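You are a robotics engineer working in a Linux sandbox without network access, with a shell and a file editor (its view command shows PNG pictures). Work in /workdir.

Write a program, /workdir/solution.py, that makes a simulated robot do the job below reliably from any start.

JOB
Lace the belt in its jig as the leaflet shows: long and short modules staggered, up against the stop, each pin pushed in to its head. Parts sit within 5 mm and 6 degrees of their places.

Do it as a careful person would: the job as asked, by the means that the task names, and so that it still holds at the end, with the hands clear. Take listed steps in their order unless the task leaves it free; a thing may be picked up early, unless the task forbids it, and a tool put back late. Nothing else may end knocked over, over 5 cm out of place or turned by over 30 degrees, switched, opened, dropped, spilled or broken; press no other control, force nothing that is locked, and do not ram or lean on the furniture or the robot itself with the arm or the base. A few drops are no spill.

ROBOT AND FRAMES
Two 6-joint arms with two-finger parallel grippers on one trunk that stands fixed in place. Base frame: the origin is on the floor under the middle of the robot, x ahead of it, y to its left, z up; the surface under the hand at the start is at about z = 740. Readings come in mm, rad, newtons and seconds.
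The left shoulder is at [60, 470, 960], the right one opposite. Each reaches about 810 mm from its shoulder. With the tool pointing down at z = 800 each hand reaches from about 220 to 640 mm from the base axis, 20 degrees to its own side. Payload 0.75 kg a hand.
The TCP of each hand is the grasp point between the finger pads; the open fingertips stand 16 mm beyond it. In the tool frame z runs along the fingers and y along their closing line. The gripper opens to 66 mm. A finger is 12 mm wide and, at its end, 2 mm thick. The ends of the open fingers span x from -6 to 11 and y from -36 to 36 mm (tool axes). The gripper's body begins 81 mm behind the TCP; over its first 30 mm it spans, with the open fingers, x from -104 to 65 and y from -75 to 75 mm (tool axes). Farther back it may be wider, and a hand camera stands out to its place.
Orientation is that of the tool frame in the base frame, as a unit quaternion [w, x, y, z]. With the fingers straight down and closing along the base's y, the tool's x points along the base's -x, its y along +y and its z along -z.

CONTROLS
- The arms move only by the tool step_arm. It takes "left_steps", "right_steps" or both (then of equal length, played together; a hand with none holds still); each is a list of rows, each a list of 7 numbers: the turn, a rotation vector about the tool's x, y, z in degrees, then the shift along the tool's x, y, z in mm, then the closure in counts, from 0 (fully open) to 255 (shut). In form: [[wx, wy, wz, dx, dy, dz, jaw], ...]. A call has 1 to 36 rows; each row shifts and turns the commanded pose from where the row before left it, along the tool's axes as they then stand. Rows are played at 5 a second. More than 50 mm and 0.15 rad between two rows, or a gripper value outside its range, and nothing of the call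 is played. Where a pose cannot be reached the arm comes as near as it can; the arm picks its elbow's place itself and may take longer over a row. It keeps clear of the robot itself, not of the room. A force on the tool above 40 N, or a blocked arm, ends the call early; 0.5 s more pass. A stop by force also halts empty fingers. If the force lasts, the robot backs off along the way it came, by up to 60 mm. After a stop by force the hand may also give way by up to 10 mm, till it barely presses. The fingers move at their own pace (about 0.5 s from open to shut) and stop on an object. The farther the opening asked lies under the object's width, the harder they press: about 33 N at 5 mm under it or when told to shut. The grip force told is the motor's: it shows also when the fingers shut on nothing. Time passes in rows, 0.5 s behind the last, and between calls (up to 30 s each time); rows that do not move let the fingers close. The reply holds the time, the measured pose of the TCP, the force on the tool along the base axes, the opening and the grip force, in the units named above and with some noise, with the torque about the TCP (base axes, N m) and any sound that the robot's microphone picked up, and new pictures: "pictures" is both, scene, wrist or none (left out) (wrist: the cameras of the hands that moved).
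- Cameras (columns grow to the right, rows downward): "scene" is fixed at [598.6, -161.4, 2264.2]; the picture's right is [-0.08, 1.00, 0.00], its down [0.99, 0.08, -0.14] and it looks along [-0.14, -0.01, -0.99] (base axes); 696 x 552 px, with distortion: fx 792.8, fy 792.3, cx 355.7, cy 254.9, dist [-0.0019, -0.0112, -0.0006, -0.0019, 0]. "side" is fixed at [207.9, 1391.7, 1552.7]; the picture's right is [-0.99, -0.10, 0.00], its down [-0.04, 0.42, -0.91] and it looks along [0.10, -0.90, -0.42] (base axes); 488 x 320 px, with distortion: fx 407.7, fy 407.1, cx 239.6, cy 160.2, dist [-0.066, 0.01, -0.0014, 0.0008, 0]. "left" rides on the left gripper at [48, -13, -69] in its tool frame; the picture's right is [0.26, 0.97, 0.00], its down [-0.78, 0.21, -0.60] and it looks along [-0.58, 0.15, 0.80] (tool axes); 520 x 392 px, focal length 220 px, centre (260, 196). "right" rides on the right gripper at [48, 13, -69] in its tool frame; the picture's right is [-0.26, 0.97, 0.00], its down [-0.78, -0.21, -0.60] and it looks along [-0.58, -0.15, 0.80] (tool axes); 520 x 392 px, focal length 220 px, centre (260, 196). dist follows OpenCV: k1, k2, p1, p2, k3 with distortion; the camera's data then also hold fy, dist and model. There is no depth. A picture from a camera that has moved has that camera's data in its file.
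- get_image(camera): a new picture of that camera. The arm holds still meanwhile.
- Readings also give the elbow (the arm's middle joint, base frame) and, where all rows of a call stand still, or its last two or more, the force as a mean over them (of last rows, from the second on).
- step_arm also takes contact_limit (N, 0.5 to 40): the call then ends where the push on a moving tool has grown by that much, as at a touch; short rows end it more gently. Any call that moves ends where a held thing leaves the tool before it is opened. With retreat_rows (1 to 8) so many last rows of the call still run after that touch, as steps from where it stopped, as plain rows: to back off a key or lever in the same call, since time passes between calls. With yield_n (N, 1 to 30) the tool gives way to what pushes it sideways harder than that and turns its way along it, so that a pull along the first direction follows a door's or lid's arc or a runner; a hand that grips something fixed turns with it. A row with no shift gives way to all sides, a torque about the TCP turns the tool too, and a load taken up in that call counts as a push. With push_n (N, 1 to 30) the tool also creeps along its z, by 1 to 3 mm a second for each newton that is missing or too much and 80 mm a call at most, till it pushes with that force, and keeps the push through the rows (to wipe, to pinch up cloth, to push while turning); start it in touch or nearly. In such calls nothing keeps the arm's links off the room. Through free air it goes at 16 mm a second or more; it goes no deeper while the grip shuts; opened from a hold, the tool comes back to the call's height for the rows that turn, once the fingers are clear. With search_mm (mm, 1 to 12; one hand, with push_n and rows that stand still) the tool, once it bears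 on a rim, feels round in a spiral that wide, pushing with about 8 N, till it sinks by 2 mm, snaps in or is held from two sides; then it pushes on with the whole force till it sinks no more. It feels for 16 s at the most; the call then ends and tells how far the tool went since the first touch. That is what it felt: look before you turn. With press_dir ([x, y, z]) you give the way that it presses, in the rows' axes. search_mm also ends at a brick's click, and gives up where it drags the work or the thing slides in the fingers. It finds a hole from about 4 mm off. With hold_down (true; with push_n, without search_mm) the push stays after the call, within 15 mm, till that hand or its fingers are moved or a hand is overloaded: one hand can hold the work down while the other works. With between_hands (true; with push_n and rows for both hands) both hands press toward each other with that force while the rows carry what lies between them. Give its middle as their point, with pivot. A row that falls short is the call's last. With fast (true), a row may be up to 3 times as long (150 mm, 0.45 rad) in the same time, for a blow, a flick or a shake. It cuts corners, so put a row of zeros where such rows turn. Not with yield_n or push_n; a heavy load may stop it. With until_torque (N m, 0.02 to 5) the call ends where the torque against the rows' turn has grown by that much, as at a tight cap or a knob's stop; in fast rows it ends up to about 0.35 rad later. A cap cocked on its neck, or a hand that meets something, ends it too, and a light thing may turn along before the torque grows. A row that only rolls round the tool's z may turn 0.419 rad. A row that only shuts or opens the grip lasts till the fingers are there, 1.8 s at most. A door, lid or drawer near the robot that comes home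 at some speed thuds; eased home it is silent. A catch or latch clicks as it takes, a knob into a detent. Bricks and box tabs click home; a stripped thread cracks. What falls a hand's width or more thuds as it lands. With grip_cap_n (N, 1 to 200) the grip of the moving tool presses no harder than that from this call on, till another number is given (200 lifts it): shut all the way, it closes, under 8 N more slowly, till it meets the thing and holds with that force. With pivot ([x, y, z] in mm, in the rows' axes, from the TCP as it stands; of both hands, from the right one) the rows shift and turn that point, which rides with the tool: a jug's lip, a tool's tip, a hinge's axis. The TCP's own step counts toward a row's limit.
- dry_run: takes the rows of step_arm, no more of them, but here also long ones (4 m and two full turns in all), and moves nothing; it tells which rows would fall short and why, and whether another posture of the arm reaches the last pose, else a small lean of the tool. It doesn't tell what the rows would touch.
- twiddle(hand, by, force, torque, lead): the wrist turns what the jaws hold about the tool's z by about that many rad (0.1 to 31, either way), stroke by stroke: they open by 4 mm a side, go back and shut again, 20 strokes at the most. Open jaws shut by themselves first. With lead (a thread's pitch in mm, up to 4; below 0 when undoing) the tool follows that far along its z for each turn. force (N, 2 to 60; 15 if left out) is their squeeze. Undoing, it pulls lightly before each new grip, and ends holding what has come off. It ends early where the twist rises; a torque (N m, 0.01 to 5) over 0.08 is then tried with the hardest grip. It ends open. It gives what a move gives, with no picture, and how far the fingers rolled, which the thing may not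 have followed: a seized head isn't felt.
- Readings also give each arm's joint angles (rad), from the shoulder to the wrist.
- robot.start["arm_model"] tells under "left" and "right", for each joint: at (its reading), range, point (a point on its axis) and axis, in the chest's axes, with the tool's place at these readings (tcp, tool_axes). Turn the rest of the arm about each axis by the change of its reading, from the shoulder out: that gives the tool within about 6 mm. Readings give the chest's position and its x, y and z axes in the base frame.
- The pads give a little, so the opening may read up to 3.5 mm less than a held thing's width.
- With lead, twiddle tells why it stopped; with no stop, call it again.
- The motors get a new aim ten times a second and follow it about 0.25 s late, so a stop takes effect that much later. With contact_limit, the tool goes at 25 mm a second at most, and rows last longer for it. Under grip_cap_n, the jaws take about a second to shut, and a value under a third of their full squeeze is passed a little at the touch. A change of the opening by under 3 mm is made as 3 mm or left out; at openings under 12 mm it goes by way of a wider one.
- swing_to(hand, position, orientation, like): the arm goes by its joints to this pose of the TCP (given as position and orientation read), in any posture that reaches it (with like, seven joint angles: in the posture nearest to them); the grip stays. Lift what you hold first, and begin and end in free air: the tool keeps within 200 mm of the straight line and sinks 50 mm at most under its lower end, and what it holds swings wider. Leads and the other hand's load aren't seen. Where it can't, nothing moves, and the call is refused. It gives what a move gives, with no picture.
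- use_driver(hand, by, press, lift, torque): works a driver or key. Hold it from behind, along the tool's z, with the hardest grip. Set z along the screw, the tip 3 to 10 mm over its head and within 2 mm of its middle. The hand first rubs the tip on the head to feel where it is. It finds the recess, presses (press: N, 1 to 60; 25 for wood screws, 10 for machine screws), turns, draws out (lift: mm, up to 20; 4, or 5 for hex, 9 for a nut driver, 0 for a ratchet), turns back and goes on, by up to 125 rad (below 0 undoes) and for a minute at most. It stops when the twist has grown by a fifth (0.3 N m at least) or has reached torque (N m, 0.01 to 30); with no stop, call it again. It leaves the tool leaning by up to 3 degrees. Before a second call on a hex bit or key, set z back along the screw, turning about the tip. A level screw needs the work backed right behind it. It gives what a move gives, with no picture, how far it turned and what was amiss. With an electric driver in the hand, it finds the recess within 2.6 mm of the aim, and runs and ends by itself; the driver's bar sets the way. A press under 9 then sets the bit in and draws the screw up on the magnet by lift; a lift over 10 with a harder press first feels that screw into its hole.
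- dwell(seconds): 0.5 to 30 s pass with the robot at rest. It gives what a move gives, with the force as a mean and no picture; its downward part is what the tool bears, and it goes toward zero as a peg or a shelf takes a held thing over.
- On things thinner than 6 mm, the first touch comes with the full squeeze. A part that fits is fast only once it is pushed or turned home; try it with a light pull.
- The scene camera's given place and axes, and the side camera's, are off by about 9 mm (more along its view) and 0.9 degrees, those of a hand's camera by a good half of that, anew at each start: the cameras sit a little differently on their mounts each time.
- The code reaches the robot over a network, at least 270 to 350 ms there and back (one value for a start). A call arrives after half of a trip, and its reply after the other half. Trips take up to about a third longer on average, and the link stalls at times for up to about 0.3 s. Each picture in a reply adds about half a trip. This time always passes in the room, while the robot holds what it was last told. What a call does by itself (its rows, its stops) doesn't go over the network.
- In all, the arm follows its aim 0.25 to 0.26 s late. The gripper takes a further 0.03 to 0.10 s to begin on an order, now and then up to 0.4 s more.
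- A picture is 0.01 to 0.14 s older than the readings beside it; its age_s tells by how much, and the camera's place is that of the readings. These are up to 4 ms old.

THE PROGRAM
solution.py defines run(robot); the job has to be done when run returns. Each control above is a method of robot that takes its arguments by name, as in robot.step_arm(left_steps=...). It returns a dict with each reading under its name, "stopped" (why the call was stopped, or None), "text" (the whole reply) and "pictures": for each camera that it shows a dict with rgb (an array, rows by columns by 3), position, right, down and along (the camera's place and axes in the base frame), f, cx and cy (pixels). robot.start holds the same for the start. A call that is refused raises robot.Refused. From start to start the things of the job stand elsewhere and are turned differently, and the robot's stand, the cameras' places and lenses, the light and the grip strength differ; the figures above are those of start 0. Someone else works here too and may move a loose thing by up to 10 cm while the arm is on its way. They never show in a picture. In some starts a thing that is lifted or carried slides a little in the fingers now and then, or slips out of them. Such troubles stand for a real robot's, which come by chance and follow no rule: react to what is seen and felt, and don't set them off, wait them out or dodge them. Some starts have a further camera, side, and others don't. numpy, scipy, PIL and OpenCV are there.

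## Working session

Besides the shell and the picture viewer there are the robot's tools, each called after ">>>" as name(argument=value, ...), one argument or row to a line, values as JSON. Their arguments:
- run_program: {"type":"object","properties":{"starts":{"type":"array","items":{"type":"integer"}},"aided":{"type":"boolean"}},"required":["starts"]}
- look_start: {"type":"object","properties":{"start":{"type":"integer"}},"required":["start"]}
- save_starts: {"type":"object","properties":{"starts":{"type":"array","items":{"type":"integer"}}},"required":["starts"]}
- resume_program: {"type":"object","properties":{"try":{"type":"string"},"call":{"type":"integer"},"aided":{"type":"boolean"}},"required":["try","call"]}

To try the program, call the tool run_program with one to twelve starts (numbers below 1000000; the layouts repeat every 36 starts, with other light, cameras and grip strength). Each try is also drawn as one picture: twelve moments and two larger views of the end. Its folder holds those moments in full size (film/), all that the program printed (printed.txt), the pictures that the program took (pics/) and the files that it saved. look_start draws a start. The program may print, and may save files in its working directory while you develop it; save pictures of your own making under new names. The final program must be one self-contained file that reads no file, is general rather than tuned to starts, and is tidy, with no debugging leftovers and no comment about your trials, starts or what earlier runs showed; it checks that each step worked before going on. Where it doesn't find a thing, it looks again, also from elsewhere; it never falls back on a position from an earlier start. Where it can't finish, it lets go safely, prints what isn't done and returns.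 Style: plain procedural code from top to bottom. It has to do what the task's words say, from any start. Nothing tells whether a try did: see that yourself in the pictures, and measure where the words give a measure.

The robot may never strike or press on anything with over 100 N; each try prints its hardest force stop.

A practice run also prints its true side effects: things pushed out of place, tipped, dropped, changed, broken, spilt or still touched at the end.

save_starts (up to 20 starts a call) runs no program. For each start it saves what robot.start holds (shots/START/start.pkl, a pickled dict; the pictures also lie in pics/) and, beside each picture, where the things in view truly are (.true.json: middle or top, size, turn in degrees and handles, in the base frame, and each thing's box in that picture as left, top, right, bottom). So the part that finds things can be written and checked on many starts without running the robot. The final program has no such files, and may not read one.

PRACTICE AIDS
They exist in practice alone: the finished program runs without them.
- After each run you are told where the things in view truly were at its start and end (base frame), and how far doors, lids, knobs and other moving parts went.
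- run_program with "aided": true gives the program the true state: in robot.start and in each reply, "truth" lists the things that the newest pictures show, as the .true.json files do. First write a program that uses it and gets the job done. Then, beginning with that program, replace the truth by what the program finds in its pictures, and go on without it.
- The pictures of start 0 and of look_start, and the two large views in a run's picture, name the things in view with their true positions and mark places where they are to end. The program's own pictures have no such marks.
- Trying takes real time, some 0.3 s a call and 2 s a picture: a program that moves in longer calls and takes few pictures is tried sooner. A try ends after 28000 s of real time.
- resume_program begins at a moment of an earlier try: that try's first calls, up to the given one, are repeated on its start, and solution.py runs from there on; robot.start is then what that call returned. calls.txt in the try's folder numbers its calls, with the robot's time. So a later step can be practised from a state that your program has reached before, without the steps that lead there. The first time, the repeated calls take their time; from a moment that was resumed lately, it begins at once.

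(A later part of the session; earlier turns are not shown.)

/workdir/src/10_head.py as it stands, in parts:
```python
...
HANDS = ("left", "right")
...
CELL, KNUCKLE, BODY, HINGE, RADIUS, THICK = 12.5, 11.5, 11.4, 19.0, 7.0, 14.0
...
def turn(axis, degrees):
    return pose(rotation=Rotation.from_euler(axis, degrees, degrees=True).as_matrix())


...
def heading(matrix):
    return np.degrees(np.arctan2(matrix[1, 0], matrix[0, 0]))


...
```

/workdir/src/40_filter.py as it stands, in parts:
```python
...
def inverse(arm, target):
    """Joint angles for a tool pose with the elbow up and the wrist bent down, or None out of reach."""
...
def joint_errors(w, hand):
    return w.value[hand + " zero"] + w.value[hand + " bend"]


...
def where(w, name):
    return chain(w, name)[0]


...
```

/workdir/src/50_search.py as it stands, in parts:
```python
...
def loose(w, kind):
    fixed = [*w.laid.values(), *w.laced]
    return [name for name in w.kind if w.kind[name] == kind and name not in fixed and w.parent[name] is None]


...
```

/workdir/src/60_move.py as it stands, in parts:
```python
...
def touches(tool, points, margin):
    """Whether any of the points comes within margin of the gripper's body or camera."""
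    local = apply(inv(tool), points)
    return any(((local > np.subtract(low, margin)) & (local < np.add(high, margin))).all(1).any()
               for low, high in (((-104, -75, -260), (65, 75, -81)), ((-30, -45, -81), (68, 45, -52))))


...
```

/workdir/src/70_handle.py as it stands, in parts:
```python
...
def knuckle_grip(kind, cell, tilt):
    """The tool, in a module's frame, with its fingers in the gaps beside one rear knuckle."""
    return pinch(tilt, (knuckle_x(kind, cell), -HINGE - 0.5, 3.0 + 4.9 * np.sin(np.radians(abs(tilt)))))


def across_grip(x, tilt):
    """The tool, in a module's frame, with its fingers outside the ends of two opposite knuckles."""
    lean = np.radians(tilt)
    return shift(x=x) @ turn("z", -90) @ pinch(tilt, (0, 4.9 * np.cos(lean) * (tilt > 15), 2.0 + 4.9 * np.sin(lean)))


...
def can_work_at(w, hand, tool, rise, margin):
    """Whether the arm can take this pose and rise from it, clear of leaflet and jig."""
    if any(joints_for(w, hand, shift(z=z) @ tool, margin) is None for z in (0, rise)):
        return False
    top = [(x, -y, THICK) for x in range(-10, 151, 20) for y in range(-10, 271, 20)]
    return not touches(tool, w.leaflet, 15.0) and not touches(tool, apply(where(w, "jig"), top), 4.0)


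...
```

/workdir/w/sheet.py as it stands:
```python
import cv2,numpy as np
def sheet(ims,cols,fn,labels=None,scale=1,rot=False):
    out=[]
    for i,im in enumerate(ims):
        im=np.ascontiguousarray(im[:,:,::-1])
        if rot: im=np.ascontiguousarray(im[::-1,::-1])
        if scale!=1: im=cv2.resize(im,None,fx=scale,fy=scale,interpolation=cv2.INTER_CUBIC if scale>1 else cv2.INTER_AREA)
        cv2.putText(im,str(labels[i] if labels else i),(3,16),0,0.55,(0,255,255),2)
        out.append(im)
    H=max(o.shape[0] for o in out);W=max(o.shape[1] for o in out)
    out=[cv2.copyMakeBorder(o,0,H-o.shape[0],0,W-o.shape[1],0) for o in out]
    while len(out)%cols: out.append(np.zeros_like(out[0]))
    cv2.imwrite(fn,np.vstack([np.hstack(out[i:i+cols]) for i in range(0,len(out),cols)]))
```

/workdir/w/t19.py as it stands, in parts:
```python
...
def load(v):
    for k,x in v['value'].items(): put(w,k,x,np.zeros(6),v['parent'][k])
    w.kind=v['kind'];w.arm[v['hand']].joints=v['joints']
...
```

```bash
cd /workdir && ls runs runs/018_start0 | head -80 && cat w/lib.py w/show.py w/t15.py w/t16.py && tail -60 runs/018_start0/printed.txt | cut -c1-260
```

```text
runs:
003_start9
004_start9
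005_start0
006_start0
007_start0
008_start0
008_start5
009_start0
010_start0
011_start0
012_start0
013_start0
014_start0
015_start0
015_start5
016_start0
017_start0
018_start0

runs/018_start0:
calls.txt
film
film.png
moves.pkl
pics
printed.txt
solution.py
state_175.pkl
state_200.pkl
state_248.pkl
state_307.pkl
state_356.pkl
state_407.pkl
state_453.pkl
state_506.pkl
views.pkl
import sys,pickle,json,glob,time; sys.path.insert(0,'/workdir/w')
for _f in sorted(glob.glob('/workdir/src/[1-8]*.py')): exec(compile(open(_f).read(),_f,'exec'))
from sheet import sheet
np.set_printoptions(precision=2, suppress=True, linewidth=190)
def overlay(w,view,sc=2,names=None):
    im=view.picture['rgb'].copy()
    cs=cv2.findContours(view.hidden.astype(np.uint8),cv2.RETR_LIST,cv2.CHAIN_APPROX_NONE)[0];cv2.drawContours(im,cs,-1,(255,255,0),1)
    im=cv2.resize(im,None,fx=sc,fy=sc,interpolation=cv2.INTER_CUBIC)
    for n in names or view.quality:
        if n not in w.kind and 'fingers' not in n: continue
        M=relative(w,view.camera,n)[0];E=visible_edges(w,view,n,M)
        for u in project(view.picture,apply(M,E[:,:3])):
            cv2.circle(im,(int((u[0]+.5)*sc*16-8),int((u[1]+.5)*sc*16-8)),16,(255,0,0) if n in view.seen else (255,0,255),-1,cv2.LINE_AA,4)
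    return im
import sys,pickle,cv2,numpy as np; sys.path.insert(0,'/workdir/w')
from sheet import sheet
def views(run):
    f=open(f'/workdir/runs/{run}/views.pkl','rb');V={}
    while True:
        try: v=pickle.load(f)
        except EOFError: return V
        v['picture']['rgb']=cv2.imdecode(v['picture']['rgb'],1);V[v['n']]=v
if __name__=='__main__':
    V=views(sys.argv[1]);ns=[int(a) for a in sys.argv[2].split(',')];sc=float(sys.argv[3]) if len(sys.argv)>3 else 1.5
    crop=[int(a) for a in sys.argv[4].split(',')] if len(sys.argv)>4 else (0,520,0,392);ims=[]
    for n in ns:
        v=V[n];im=cv2.resize(v['picture']['rgb'],None,fx=sc,fy=sc,interpolation=cv2.INTER_CUBIC)
        if 'raw' not in sys.argv:
          for name,ok,U in v['marks']:
            for u in U: cv2.circle(im,(int((u[0]+.5)*sc*16-8),int((u[1]+.5)*sc*16-8)),16,(255,0,0) if ok else (255,0,255),-1,cv2.LINE_AA,4)
        ims.append(im[int(crop[2]*sc):int(crop[3]*sc),int(crop[0]*sc):int(crop[1]*sc)])
    sheet(ims,max(1,min(len(ns),int(1700//ims[0].shape[1]))),'/workdir/w/a.png',labels=ns)
exec(open('/workdir/w/lib.py').read())
J=pickle.load(open('w/jigs.pkl','rb'))
for s in range(int(sys.argv[1]),36,2):
    t0=time.time()
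    st=pickle.load(open(f'shots/{s}/start.pkl','rb'));w=new_world(SimpleNamespace(start=st))
    if s not in J: print(s,'no jig');continue
    put(w,'jig',lying(*J[s][0],758,-90),np.zeros(6));w.kind['jig']='jig'
    v=new_view(w,'scene',st['pictures']['scene']);find_leaflet(w,v)
    for i,t in enumerate(json.load(open(f'shots/{s}/pics/000_scene.true.json'))['things']):
        k={'long':'long','short':'short','hinge':'pin'}.get(t['name'].split()[0])
        if k: put(w,f'{k} {i}',lying(*t['centre'][:2],758.8 if k=='pin' else 740,t['yaw']),np.zeros(6));w.kind[f'{k} {i}']=k
    tilts=[];j6=[]
    for r in range(5):
        for sd in(0,1):
            try:
                t=tilt_for(w,r,sd);k,p=slot(r,sd);j6.append(joints_for(w,'right',where(w,'jig')@p@knuckle_grip(k,CELLS[k]//2,t))[5])
            except Trouble: t=-1
            tilts.append(t)
    out=''
    for n,k in w.kind.items():
        if k in CELLS:
            g=knuckle_grip(k,CELLS[k]//2,24)
            if any(can_work_at(w,'right',where(w,n)@turn('z',h)@g,70,.06) for h in(0,180)): out+='d'
            else:
                ways=[(hand,tilt) for hand,half,cell,tilt in product(HANDS,(0,180),range(0,CELLS[k],2),(0,12,22,30,35,-12)) if can_work_at(w,hand,where(w,n)@turn('z',half)@knuckle_grip(k,cell,tilt),70,.05)]
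                out+='r' if len(ways)>4 else f'[{len(ways)} {where(w,n)[:2,3]} {heading(where(w,n)):.0f}]'
    pins=''.join('y' if can_work_at(w,'right',where(w,n)@pin_grip(30),70,.05) else 'N' for n in loose(w,'pin'))
    q=[joints_for(w,'right',where(w,'jig')@shift(150+76-d,-45-38*h,7)@pin_grip(30)) for h in range(4) for d in(-15,40)]+[joints_for(w,'right',where(w,'jig')@shift(150+d,-45-38*h,7)@turn('z',90)@pinch(10,(0,-5,-8))) for h in range(4) for d in(125,4)]
    print(s,J[s][0].round(),tilts,'j6',np.abs(j6).max().round(2),out,pins,'ins',sum(x is None for x in q),np.min([x[4] for x in q if x is not None]).round(2),flush=True)
exec(open('/workdir/w/lib.py').read())
for s in range(36):
    for t in json.load(open(f'shots/{s}/pics/000_scene.true.json'))['things']:
        k=t['name'].split()[0]
        if k not in CELLS: continue
        P=lying(*t['centre'][:2],740,t['yaw']);o=[]
        for tilt,yaws in((30,[0]),(35,[0]),(35,[-12,12]),(35,[-20,20])):
            o.append(min(norm((P@turn('z',half)@shift(knuckle_x(k,c),-19.5)@turn('z',y)@pinch(tilt,(0,0,6))@shift(z=-200))[:3,3]-(60,sy,960)) for half in(0,180) for c in range(0,CELLS[k],2) for y in yaws for sy in(-470,470)))
        if o[0]>585: print(s,k,t['centre'][:2],t['yaw'],np.round(o))
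  take left long 2 [ 295.6  175.2  740. ] -101
  look 115 c362 l take long 2 at [ 295.3  175.1  740. ] -101.1 o=19.5 | l2=100
  look 116 c364 l take long 2 at [ 295.   175.1  740. ] -101.1 o=19.5 | l2=98 l5=100
  look 117 c366 l take long 2 at [ 294.9  175.1  740. ] -101.1 o=19.5 | l2=99 l5=100
  look 118 c370 l take long 2 in jig [-379.3 -239.5   26.4   -1.1    0.3  -10.7] hand [21.6 -6.1 24.2] o=10.4 | l2=100 l5=100
  look 119 c372 l bring_near long 2 in jig [-301.5 -248.8    3.5    0.2   -0.1   30.9] hand [21.5 -6.1 24.3] o=10.4 | l2=96
  look 120 c376 l bring_near long 2 at [ 279.   101.8  740. ] -60.2 o=19.5 | l2=96
  take right long 2 [ 279.   101.8  740. ] -60
  look 121 c383 r take long 2 at [ 278.1  102.8  740. ] -60.1 o=19.5 | l2=99
  look 122 c385 r take long 2 at [ 278.3  103.2  740. ] -60.1 o=19.5 | l2=99
  look 123 c387 r take long 2 at [ 278.6  103.5  740. ] -60.1 o=19.5 | l2=98
  look 124 c392 r take long 2 in jig [-305.8 -253.4   25.7   -0.4   -0.1   30.7] hand [20.  -6.3 24.5] o=10.4 | l2=94
  look 125 c395 r still_held long 2 in jig [ 103.7 -175.1   30.1    0.2    0.5   -0.2] hand [20.1 -6.3 24.5] o=10.4 | l2=100 jig=97 l3=100 s1=91
  look 126 c397 r still_held long 2 in jig [ 101.5 -162.6    4.     0.2    0.2    0. ] hand [20.  -6.3 24.5] o=10.4 | l2=99 jig=93 l3=95 s1=91
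  look 127 c403 r still_held long 2 in jig [  98.8 -138.5    0.2   -0.3   -0.3    0.5] hand [20.  -6.3 24.4] o=10.4 | l2=94 jig=92 s5=100 l3=97 s1=90
  look 128 c407 r lay_module long 2 at [ 387.8 -302.4  758. ] -90.8 o=19.5 | l2=100 jig=100 s5=100 l3=99 s1=94 s3=92
   belt 0L[-1.3  0.3 -0. ] 0R[-1.9  0.2 -0. ] 1L[-1.   1.  -0.2] 1R[-1.9  0.7 -0.1] 2L[-0.9  1.4  0. ] 2R[-1.1  1.4 -0.2] 3L[-0.9  1.9  0.1] 3R[-0.9  2.  -0. ] pin 1[148.2 -44.    7. ] pin 2[149.  -82.2   7. ]
== pin (2,) call 407 t=0 cpu=10
  take right pin 3 [ 329.6 -659.   758.6] -98
  look 129 c412 r take pin 3 at [ 330.2 -659.   758.5] -97.5 o=19.5 | p3=100 p4=100
  look 130 c414 r take pin 3 at [ 330.3 -659.   758.6] -97.5 o=19.5 | p3=100 p4=100
  look 131 c416 r take pin 3 at [ 330.4 -658.9  758.6] -97.5 o=19.5 | p3=100 p4=100
  look 132 c420 r take pin 3 in jig [ 380.7 -181.8   43.1   -0.3   -0.6   -6.9] hand [-18.9   0.1  -0.5] o=4.7 | p3=100 p4=100
  look 133 c422 r thread pin 3 in jig [ 161.5 -118.3   30.3    0.2    0.4   -0.1] hand [-19.1   0.   -0.2] o=4.7 | p3=100 jig=97 s5=92 l2=97
  look 134 c424 r thread pin 3 in jig [ 157.5 -119.2    6.8    0.1    0.2    0.1] hand [-19.   -0.    0.1] o=4.7 | p3=100 jig=95 l2=86
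  look 135 c427 r thread pin 3 in jig [ 151.1 -118.8    6.4   -0.3    0.2   -0.1] hand [-19.1  -0.1   0.4] o=4.7 | p3=100 jig=96 l2=90
  look 136 c429 r thread pin 3 in jig [ 143.6 -117.8    6.2   -0.1    0.1   -0.2] hand [-19.2  -0.1   0.4] o=4.7 | p3=97 jig=96 s5=92 l2=93
  look 137 c431 r thread pin 3 in jig [ 129.6 -119.6    6.3   -0.2   -0.1   -0.1] hand [-19.2  -0.1   0.5] o=4.7 | p3=100 jig=96 s5=91 l2=95 l1=92
  look 138 c433 r thread pin 3 in jig [ 107.6 -119.5    7.1   -0.3   -0.1   -0.1] hand [-19.2  -0.1   0.5] o=4.7 | jig=84 s5=80 l2=94 l1=100
  look 139 c436 r lace_pin  o=13.5 | jig=91 p3=100 s5=82 l2=98 l1=100 s4=92 l3=88
  look 140 c439 r push_home  o=0.0 | p3=100
  look 141 c441 r push_home  o=0.0 | p3=100
  look 142 c443 r push_home  o=0.0 | p3=100
  look 143 c445 r push_home  o=0.0 | p3=100
  look 144 c447 r push_home  o=0.0 | jig=80 l2=100
  look 145 c449 r push_home  o=0.0 | s5=88 l2=100 l1=97
  look 146 c451 r push_home  o=0.0 | s5=84 l2=100 l1=98
  look 147 c453 r push_home  o=0.0 | jig=100 s5=94 l2=100 l1=100 s4=100
   belt 0L[-1.3  0.2 -0. ] 0R[-1.9  0.2  0. ] 1L[-1.1  0.8 -0.1] 1R[-1.8  0.7  0. ] 2L[-1.4  1.2  0. ] 2R[-1.9  1.2 -0. ] 3L[-0.9  1.8  0.2] 3R[-1.9  1.4  0.6] pin 1[148.1 -43.9   6.9] pin 2[148.9 -82.1   6.9] pin 3[ 148.1 -119.4    7. ]
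== lay (4, 0) call 453 t=0 cpu=12
  take left long 5 [ 537.9  182.9  740. ] -104
  look 148 c459 l take long 5 at [ 537.8  183.   740. ] -103.8 o=19.5 | l5=100
  look 149 c461 l take long 5 at [ 537.7  183.   740. ] -103.8 o=19.5 | l5=100
  look 150 c463 l take long 5 at [ 537.7  183.   740. ] -103.8 o=19.5 | l5=99
  look 151 c468 l take long 5 in jig [-389.7    5.3   24.7   -0.1    0.2  -12.6] hand [20.  -6.3 23.1] o=10.4 | l5=96
  look 152 c470 l bring_near long 5 in jig [-224.   -88.8    6.8   -0.2   -0.1   30.7] hand [20.  -6.3 23.1] o=10.4 | l5=96
  look 153 c474 l bring_near long 5 at [ 440.   22.  740.] -60.1 o=19.5 | l5=100
  take right long 5 [ 440.   22.  740.] -60
  look 154 c481 r take long 5 at [ 440.9   21.8  740. ] -60.3 o=20.0 | l5=99
  look 155 c483 r take long 5 at [ 441.3   21.9  740. ] -60.2 o=20.0 | l5=100
  look 156 c485 r take long 5 at [ 441.5   22.2  740. ] -60.2 o=20.0 | l5=97
  look 157 c493 r take long 5 in jig [-226.4  -89.3   25.4   -0.3   -0.    30.3] hand [18.6 -6.2 24.7] o=10.4 | l5=95
  look 158 c496 r still_held long 5 in jig [  56.2 -212.8   28.6    0.2   -0.     0.4] hand [18.6 -6.2 24.7] o=10.4 | l5=97 jig=100
  look 159 c498 r still_held long 5 in jig [  50.5 -198.1    2.9    0.4   -0.1   -0.1] hand [18.6 -6.2 24.7] o=10.4 | l5=98 jig=100 s1=100
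  look 160 c502 r still_held long 5 in jig [  49.2 -175.2    0.9    0.1    0.    -0.4] hand [18.7 -6.2 24.7] o=10.4 | l5=97 jig=100 l2=98 s1=92
  look 161 c506 r lay_module long 5 at [ 351.1 -252.9  758. ] -90.7 o=19.5 | l5=100 jig=100 l2=89 s1=93
   belt 0L[-1.3  0.3 -0. ] 0R[-1.8  0.2  0. ] 1L[-1.1  0.8 -0.1] 1R[-1.8  0.7  0. ] 2L[-1.4  1.3  0. ] 2R[-1.9  1.3 -0. ] 3L[-0.7  2.2 -0.1] 3R[-1.   2.1 -0. ] 4L[ 0.   2.7  0. ] pin 1[148.2 -43.8   6.9] pin 2[149. -82.   7.] pin 3[ 148.1 -119.3    7. ]
== lay (4, 1) call 506 t=0 cpu=15
Not done: no short module is within reach.
END calls 508 pics 161 real 481s cpu 15s laid 9 laced 3 zero [-21.2  -6.3   6.4  32.3  20.2  63.3] [  4.1  21.1 -37.1 -20.6  34.8 -32.4]
```

View /workdir/start0/pics/000_scene.png

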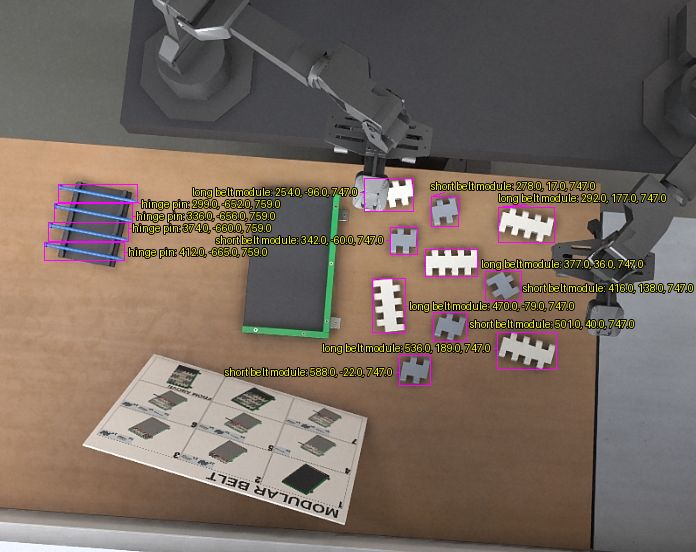

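```bash
cd /workdir && cat > w/t31.py <<'E'
exec(open('/workdir/w/lib.py').read())
state,_,_=pickle.load(open('runs/018_start0/state_506.pkl','rb'));w=SimpleNamespace(robot=None,**state)
name=loose(w,'short')[0];P=where(w,name);print(P[:3,3],heading(P))
print(w.leaflet[::16][[0,-1]], w.arm['left'].limits)
for hand in HANDS:
  for half in (0,180):
    for lab,g in [(f'k{c} {t}',knuckle_grip('short',c,t)) for c in (0,2) for t in (20,28,35)]+[(f'a{x} {t}',across_grip(x,t)) for x in (0,-CELL) for t in (20,28,35)]:
        tool=P@turn('z',half)@g
        d=norm(tool[:3,3]-200*tool[:3,2]-w.arm[hand].shoulder)
        if d<625:
            j=inverse(w.arm[hand],tool)
            print(hand,half,lab,round(d),j if j is None else j-joint_errors(w,hand),touches(tool,w.leaflet,15),can_work_at(w,hand,tool,70,.05))
E
python w/t31.py; python w/t16.py
```

```text
[587.65 -27.89 740.  ] -98.18446511194713
[[ 597.11 -554.36  740.  ]
 [ 691.27 -122.36  740.  ]] [[-3.05  3.05]
 [-1.82  1.22]
 [ 0.03  3.11]
 [-3.05  3.05]
 [-1.83  2.2 ]
 [-3.05  3.05]]
left 0 k0 28 617 None False False
left 0 k0 35 601 [ 0.87  1.3   0.48 -0.46  0.92 -2.19] False False
left 0 k2 35 618 None False False
right 0 k0 35 619 None False False
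right 0 k2 20 624 None False False
right 0 k2 28 609 None False False
right 0 k2 35 597 [ 0.9   1.28  0.52 -0.62  1.05 -1.97] False False
right 180 a0 28 619 None False False
right 180 a0 35 605 None False False
right 180 a-12.5 28 611 None False False
right 180 a-12.5 35 597 [0.57 1.27 0.54 0.53 0.97 1.96] False False
0 short [588.0, -22.0] -98.0 [609. 597. 581. 570.]
3 short [621.0, 63.0] 3.0 [615. 608. 587. 575.]
9 short [641.0, 168.0] -2.0 [605. 602. 577. 562.]
14 long [648.0, 61.0] 29.0 [588. 575. 565. 562.]
17 short [607.0, -109.0] 19.0 [618. 617. 592. 575.]
19 short [666.0, 129.0] -59.0 [624. 620. 596. 582.]
19 short [605.0, 47.0] 107.0 [608. 602. 580. 567.]
21 short [607.0, -68.0] 15.0 [625. 623. 598. 582.]
25 short [557.0, -8.0] 9.0 [588. 577. 561. 553.]
26 short [573.0, 0.0] -84.0 [593. 583. 567. 559.]
29 short [684.0, -158.0] 34.0 [687. 689. 663. 646.]
31 short [632.0, 118.0] 152.0 [670. 673. 647. 630.]
32 short [577.0, -98.0] 40.0 [635. 624. 611. 594.]
33 short [647.0, 89.0] -57.0 [640. 637. 612. 597.]
34 long [559.0, -56.0] 50.0 [593. 578. 580. 565.]
```

```bash
cd /workdir && python - <<'E'
import json,pickle,numpy as np
J=pickle.load(open('w/jigs.pkl','rb'));J2=pickle.load(open('w/jigs2.pkl','rb'))
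T=json.load(open('shots/0/pics/000_scene.true.json'))
print(T.keys());
for t in T['things']:
    if t['name'].split()[0] not in('long','short'): print(t)
print(J[0],J2[0] if 0 in J2 else None,len(J),len(J2))
E
cat w/t30.py; ls runs/018_start0/pics | head -5; cat w/sheet.py
```

```text
dict_keys(['time_s', 'things'])
{'name': 'hinge pin', 'centre': [299.0, -652.0, 759.0], 'size': [152.0, 10.0, 10.0], 'yaw': -97.0, 'tilt': 15, 'foot_top_z': [753.0, 765.0], 'box': [58, 184, 137, 202]}
{'name': 'hinge pin', 'centre': [336.0, -656.0, 759.0], 'size': [152.0, 10.0, 10.0], 'yaw': -97.0, 'tilt': 15, 'foot_top_z': [753.0, 765.0], 'box': [54, 203, 132, 222]}
{'name': 'hinge pin', 'centre': [374.0, -660.0, 759.0], 'size': [152.0, 10.0, 10.0], 'yaw': -97.0, 'tilt': 15, 'foot_top_z': [753.0, 765.0], 'box': [48, 222, 128, 241]}
{'name': 'hinge pin', 'centre': [412.0, -665.0, 759.0], 'size': [152.0, 10.0, 10.0], 'yaw': -97.0, 'tilt': 15, 'foot_top_z': [753.0, 765.0], 'box': [44, 242, 124, 260]}
(array([ 530.5, -199. ]), np.float64(-89.99999999999999), 0.8889551162719727) (array([ 528.5, -201. ]), 0.9357694387435913) 36 25
exec(open('/workdir/w/lib.py').read())
out={}
for s in range(36):
    st=pickle.load(open(f'shots/{s}/start.pkl','rb'));w=new_world(SimpleNamespace(start=st))
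    v=new_view(w,'scene',st['pictures']['scene'])
    T=json.load(open(f'shots/{s}/pics/000_scene.true.json'))['things']
    f=detect(v.picture,where(w,'scene camera'),'jig',758,BENCH)
    mods=[t for t in T if t['name'].split()[0] in CELLS];d=[]
    for k in CELLS:
        for sc,p in detect(v.picture,where(w,'scene camera'),k,740,BENCH):
            e=min((np.array(t['centre'][:2])-p[:2,3] for t in mods),key=norm)
            if norm(e)<45: d.append(np.r_[p[:2,3],e])
    d=np.array(d);off=np.median(d[:,2:],0)
    if not f: print(s,'none');continue
    J=shift(*off)@f[0][1];pins=np.array([apply(inv(J),apply(lying(*t['centre'],t['yaw']),[(-76,0,0),(76,0,0)])) for t in T if 'hinge' in t['name']]).reshape(-1,3)
    out[s]=(J[:2,3],f[0][0])
    print(s,J[:2,3].round(),round(heading(J),1),round(f[0][0],2),'pins x',pins[:,0].min().round() if len(pins) else None,'y',pins[:,1].min().round() if len(pins) else None,pins[:,1].max().round() if len(pins) else None,len(mods),flush=True)
pickle.dump(out,open('w/jigs2.pkl','wb'))
211_right.json
211_right.png
216_right.json
216_right.png
219_right.json
import cv2,numpy as np
def sheet(ims,cols,fn,labels=None,scale=1,rot=False):
    out=[]
    for i,im in enumerate(ims):
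        im=np.ascontiguousarray(im[:,:,::-1])
        if rot: im=np.ascontiguousarray(im[::-1,::-1])
        if scale!=1: im=cv2.resize(im,None,fx=scale,fy=scale,interpolation=cv2.INTER_CUBIC if scale>1 else cv2.INTER_AREA)
        cv2.putText(im,str(labels[i] if labels else i),(3,16),0,0.55,(0,255,255),2)
        out.append(im)
    H=max(o.shape[0] for o in out);W=max(o.shape[1] for o in out)
    out=[cv2.copyMakeBorder(o,0,H-o.shape[0],0,W-o.shape[1],0) for o in out]
    while len(out)%cols: out.append(np.zeros_like(out[0]))
    cv2.imwrite(fn,np.vstack([np.hstack(out[i:i+cols]) for i in range(0,len(out),cols)]))
```

```bash
cd /workdir && python w/show.py 018_start0 129,131,132,137,139,141,146,147 1 raw
```

```text
Traceback (most recent call last):
  File "/workdir/w/show.py", line 11, in <module>
    crop=[int(a) for a in sys.argv[4].split(',')] if len(sys.argv)>4 else (0,520,0,392);ims=[]
          ~~~^^^
ValueError: invalid literal for int() with base 10: 'raw'
```

View /workdir/w/a.png

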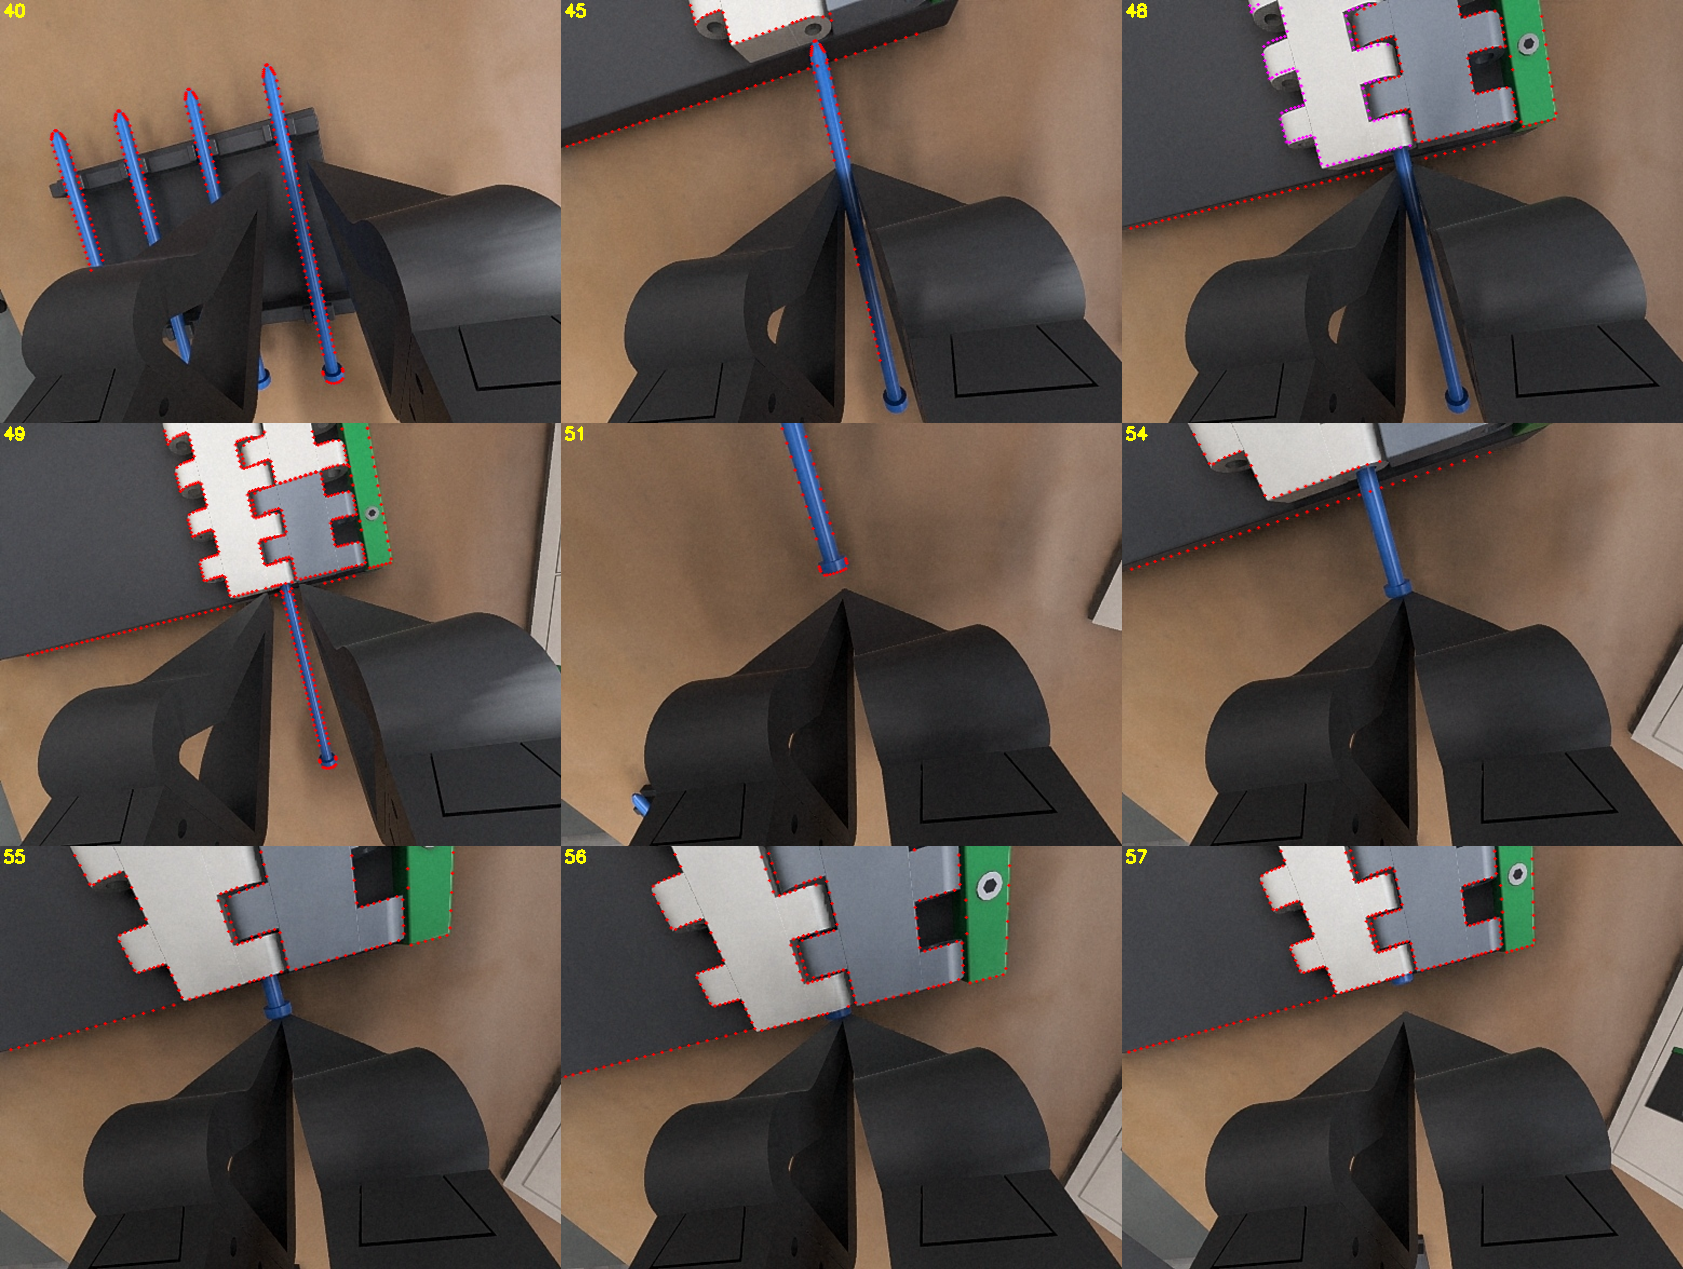

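```bash
cd /workdir && python w/show.py 018_start0 129,131,132 2.2 0,400,0,330 raw; python w/t30.py 2>&1 | awk '$0~/pins x/' | cut -c1-90
```

```text
0 [ 528. -201.] -90.0 0.94 pins x 376.0 y -239.0 -107.0 10
1 [ 531. -103.] -90.0 0.56 pins x 277.0 y -282.0 -106.0 10
3 [ 527. -102.] -90.0 0.51 pins x 337.0 y -151.0 -9.0 10
5 [ 527. -100.] -90.0 0.65 pins x 295.0 y -190.0 -28.0 10
6 [ 579. -248.] -90.0 0.68 pins x 249.0 y -171.0 1.0 10
7 [ 531. -101.] -90.0 0.57 pins x 339.0 y -235.0 -104.0 10
9 [526. -97.] -90.0 0.92 pins x 339.0 y -103.0 80.0 10
11 [ 586. -148.] -88.5 0.9 pins x 240.0 y -306.0 -128.0 10
13 [ 528. -152.] -90.0 0.8 pins x 291.0 y -193.0 -8.0 10
14 [ 578. -198.] -90.0 0.67 pins x 304.0 y -265.0 -99.0 10
15 [ 532. -102.] -90.0 0.59 pins x 353.0 y -199.0 -68.0 10
16 [ 531. -199.] -90.0 0.94 pins x 357.0 y -136.0 9.0 10
17 [ 526. -201.] -90.0 0.61 pins x 354.0 y -146.0 17.0 10
19 [530. -96.] -90.0 0.81 pins x 372.0 y -202.0 -24.0 10
22 [ 584. -146.] -88.5 0.61 pins x 328.0 y -90.0 71.0 10
23 [ 524. -249.] -90.0 0.56 pins x 260.0 y -238.0 -117.0 10
25 [ 527. -149.] -90.0 0.54 pins x 322.0 y -175.0 -51.0 10
26 [ 524. -198.] -90.0 0.8 pins x 355.0 y -141.0 18.0 10
27 [ 531. -150.] -90.0 0.77 pins x 256.0 y -72.0 59.0 10
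28 [520. -98.] -90.0 0.54 pins x 242.0 y -268.0 -101.0 10
29 [ 533. -304.] -90.0 0.62 pins x 300.0 y -195.0 -33.0 10
30 [ 527. -300.] -90.0 0.65 pins x 240.0 y -276.0 -126.0 10
31 [ 535. -102.] -90.0 0.51 pins x 261.0 y -283.0 -125.0 10
32 [ 528. -199.] -90.0 0.94 pins x 259.0 y -170.0 -37.0 10
33 [ 531. -100.] -90.0 0.93 pins x 367.0 y -160.0 25.0 10
```

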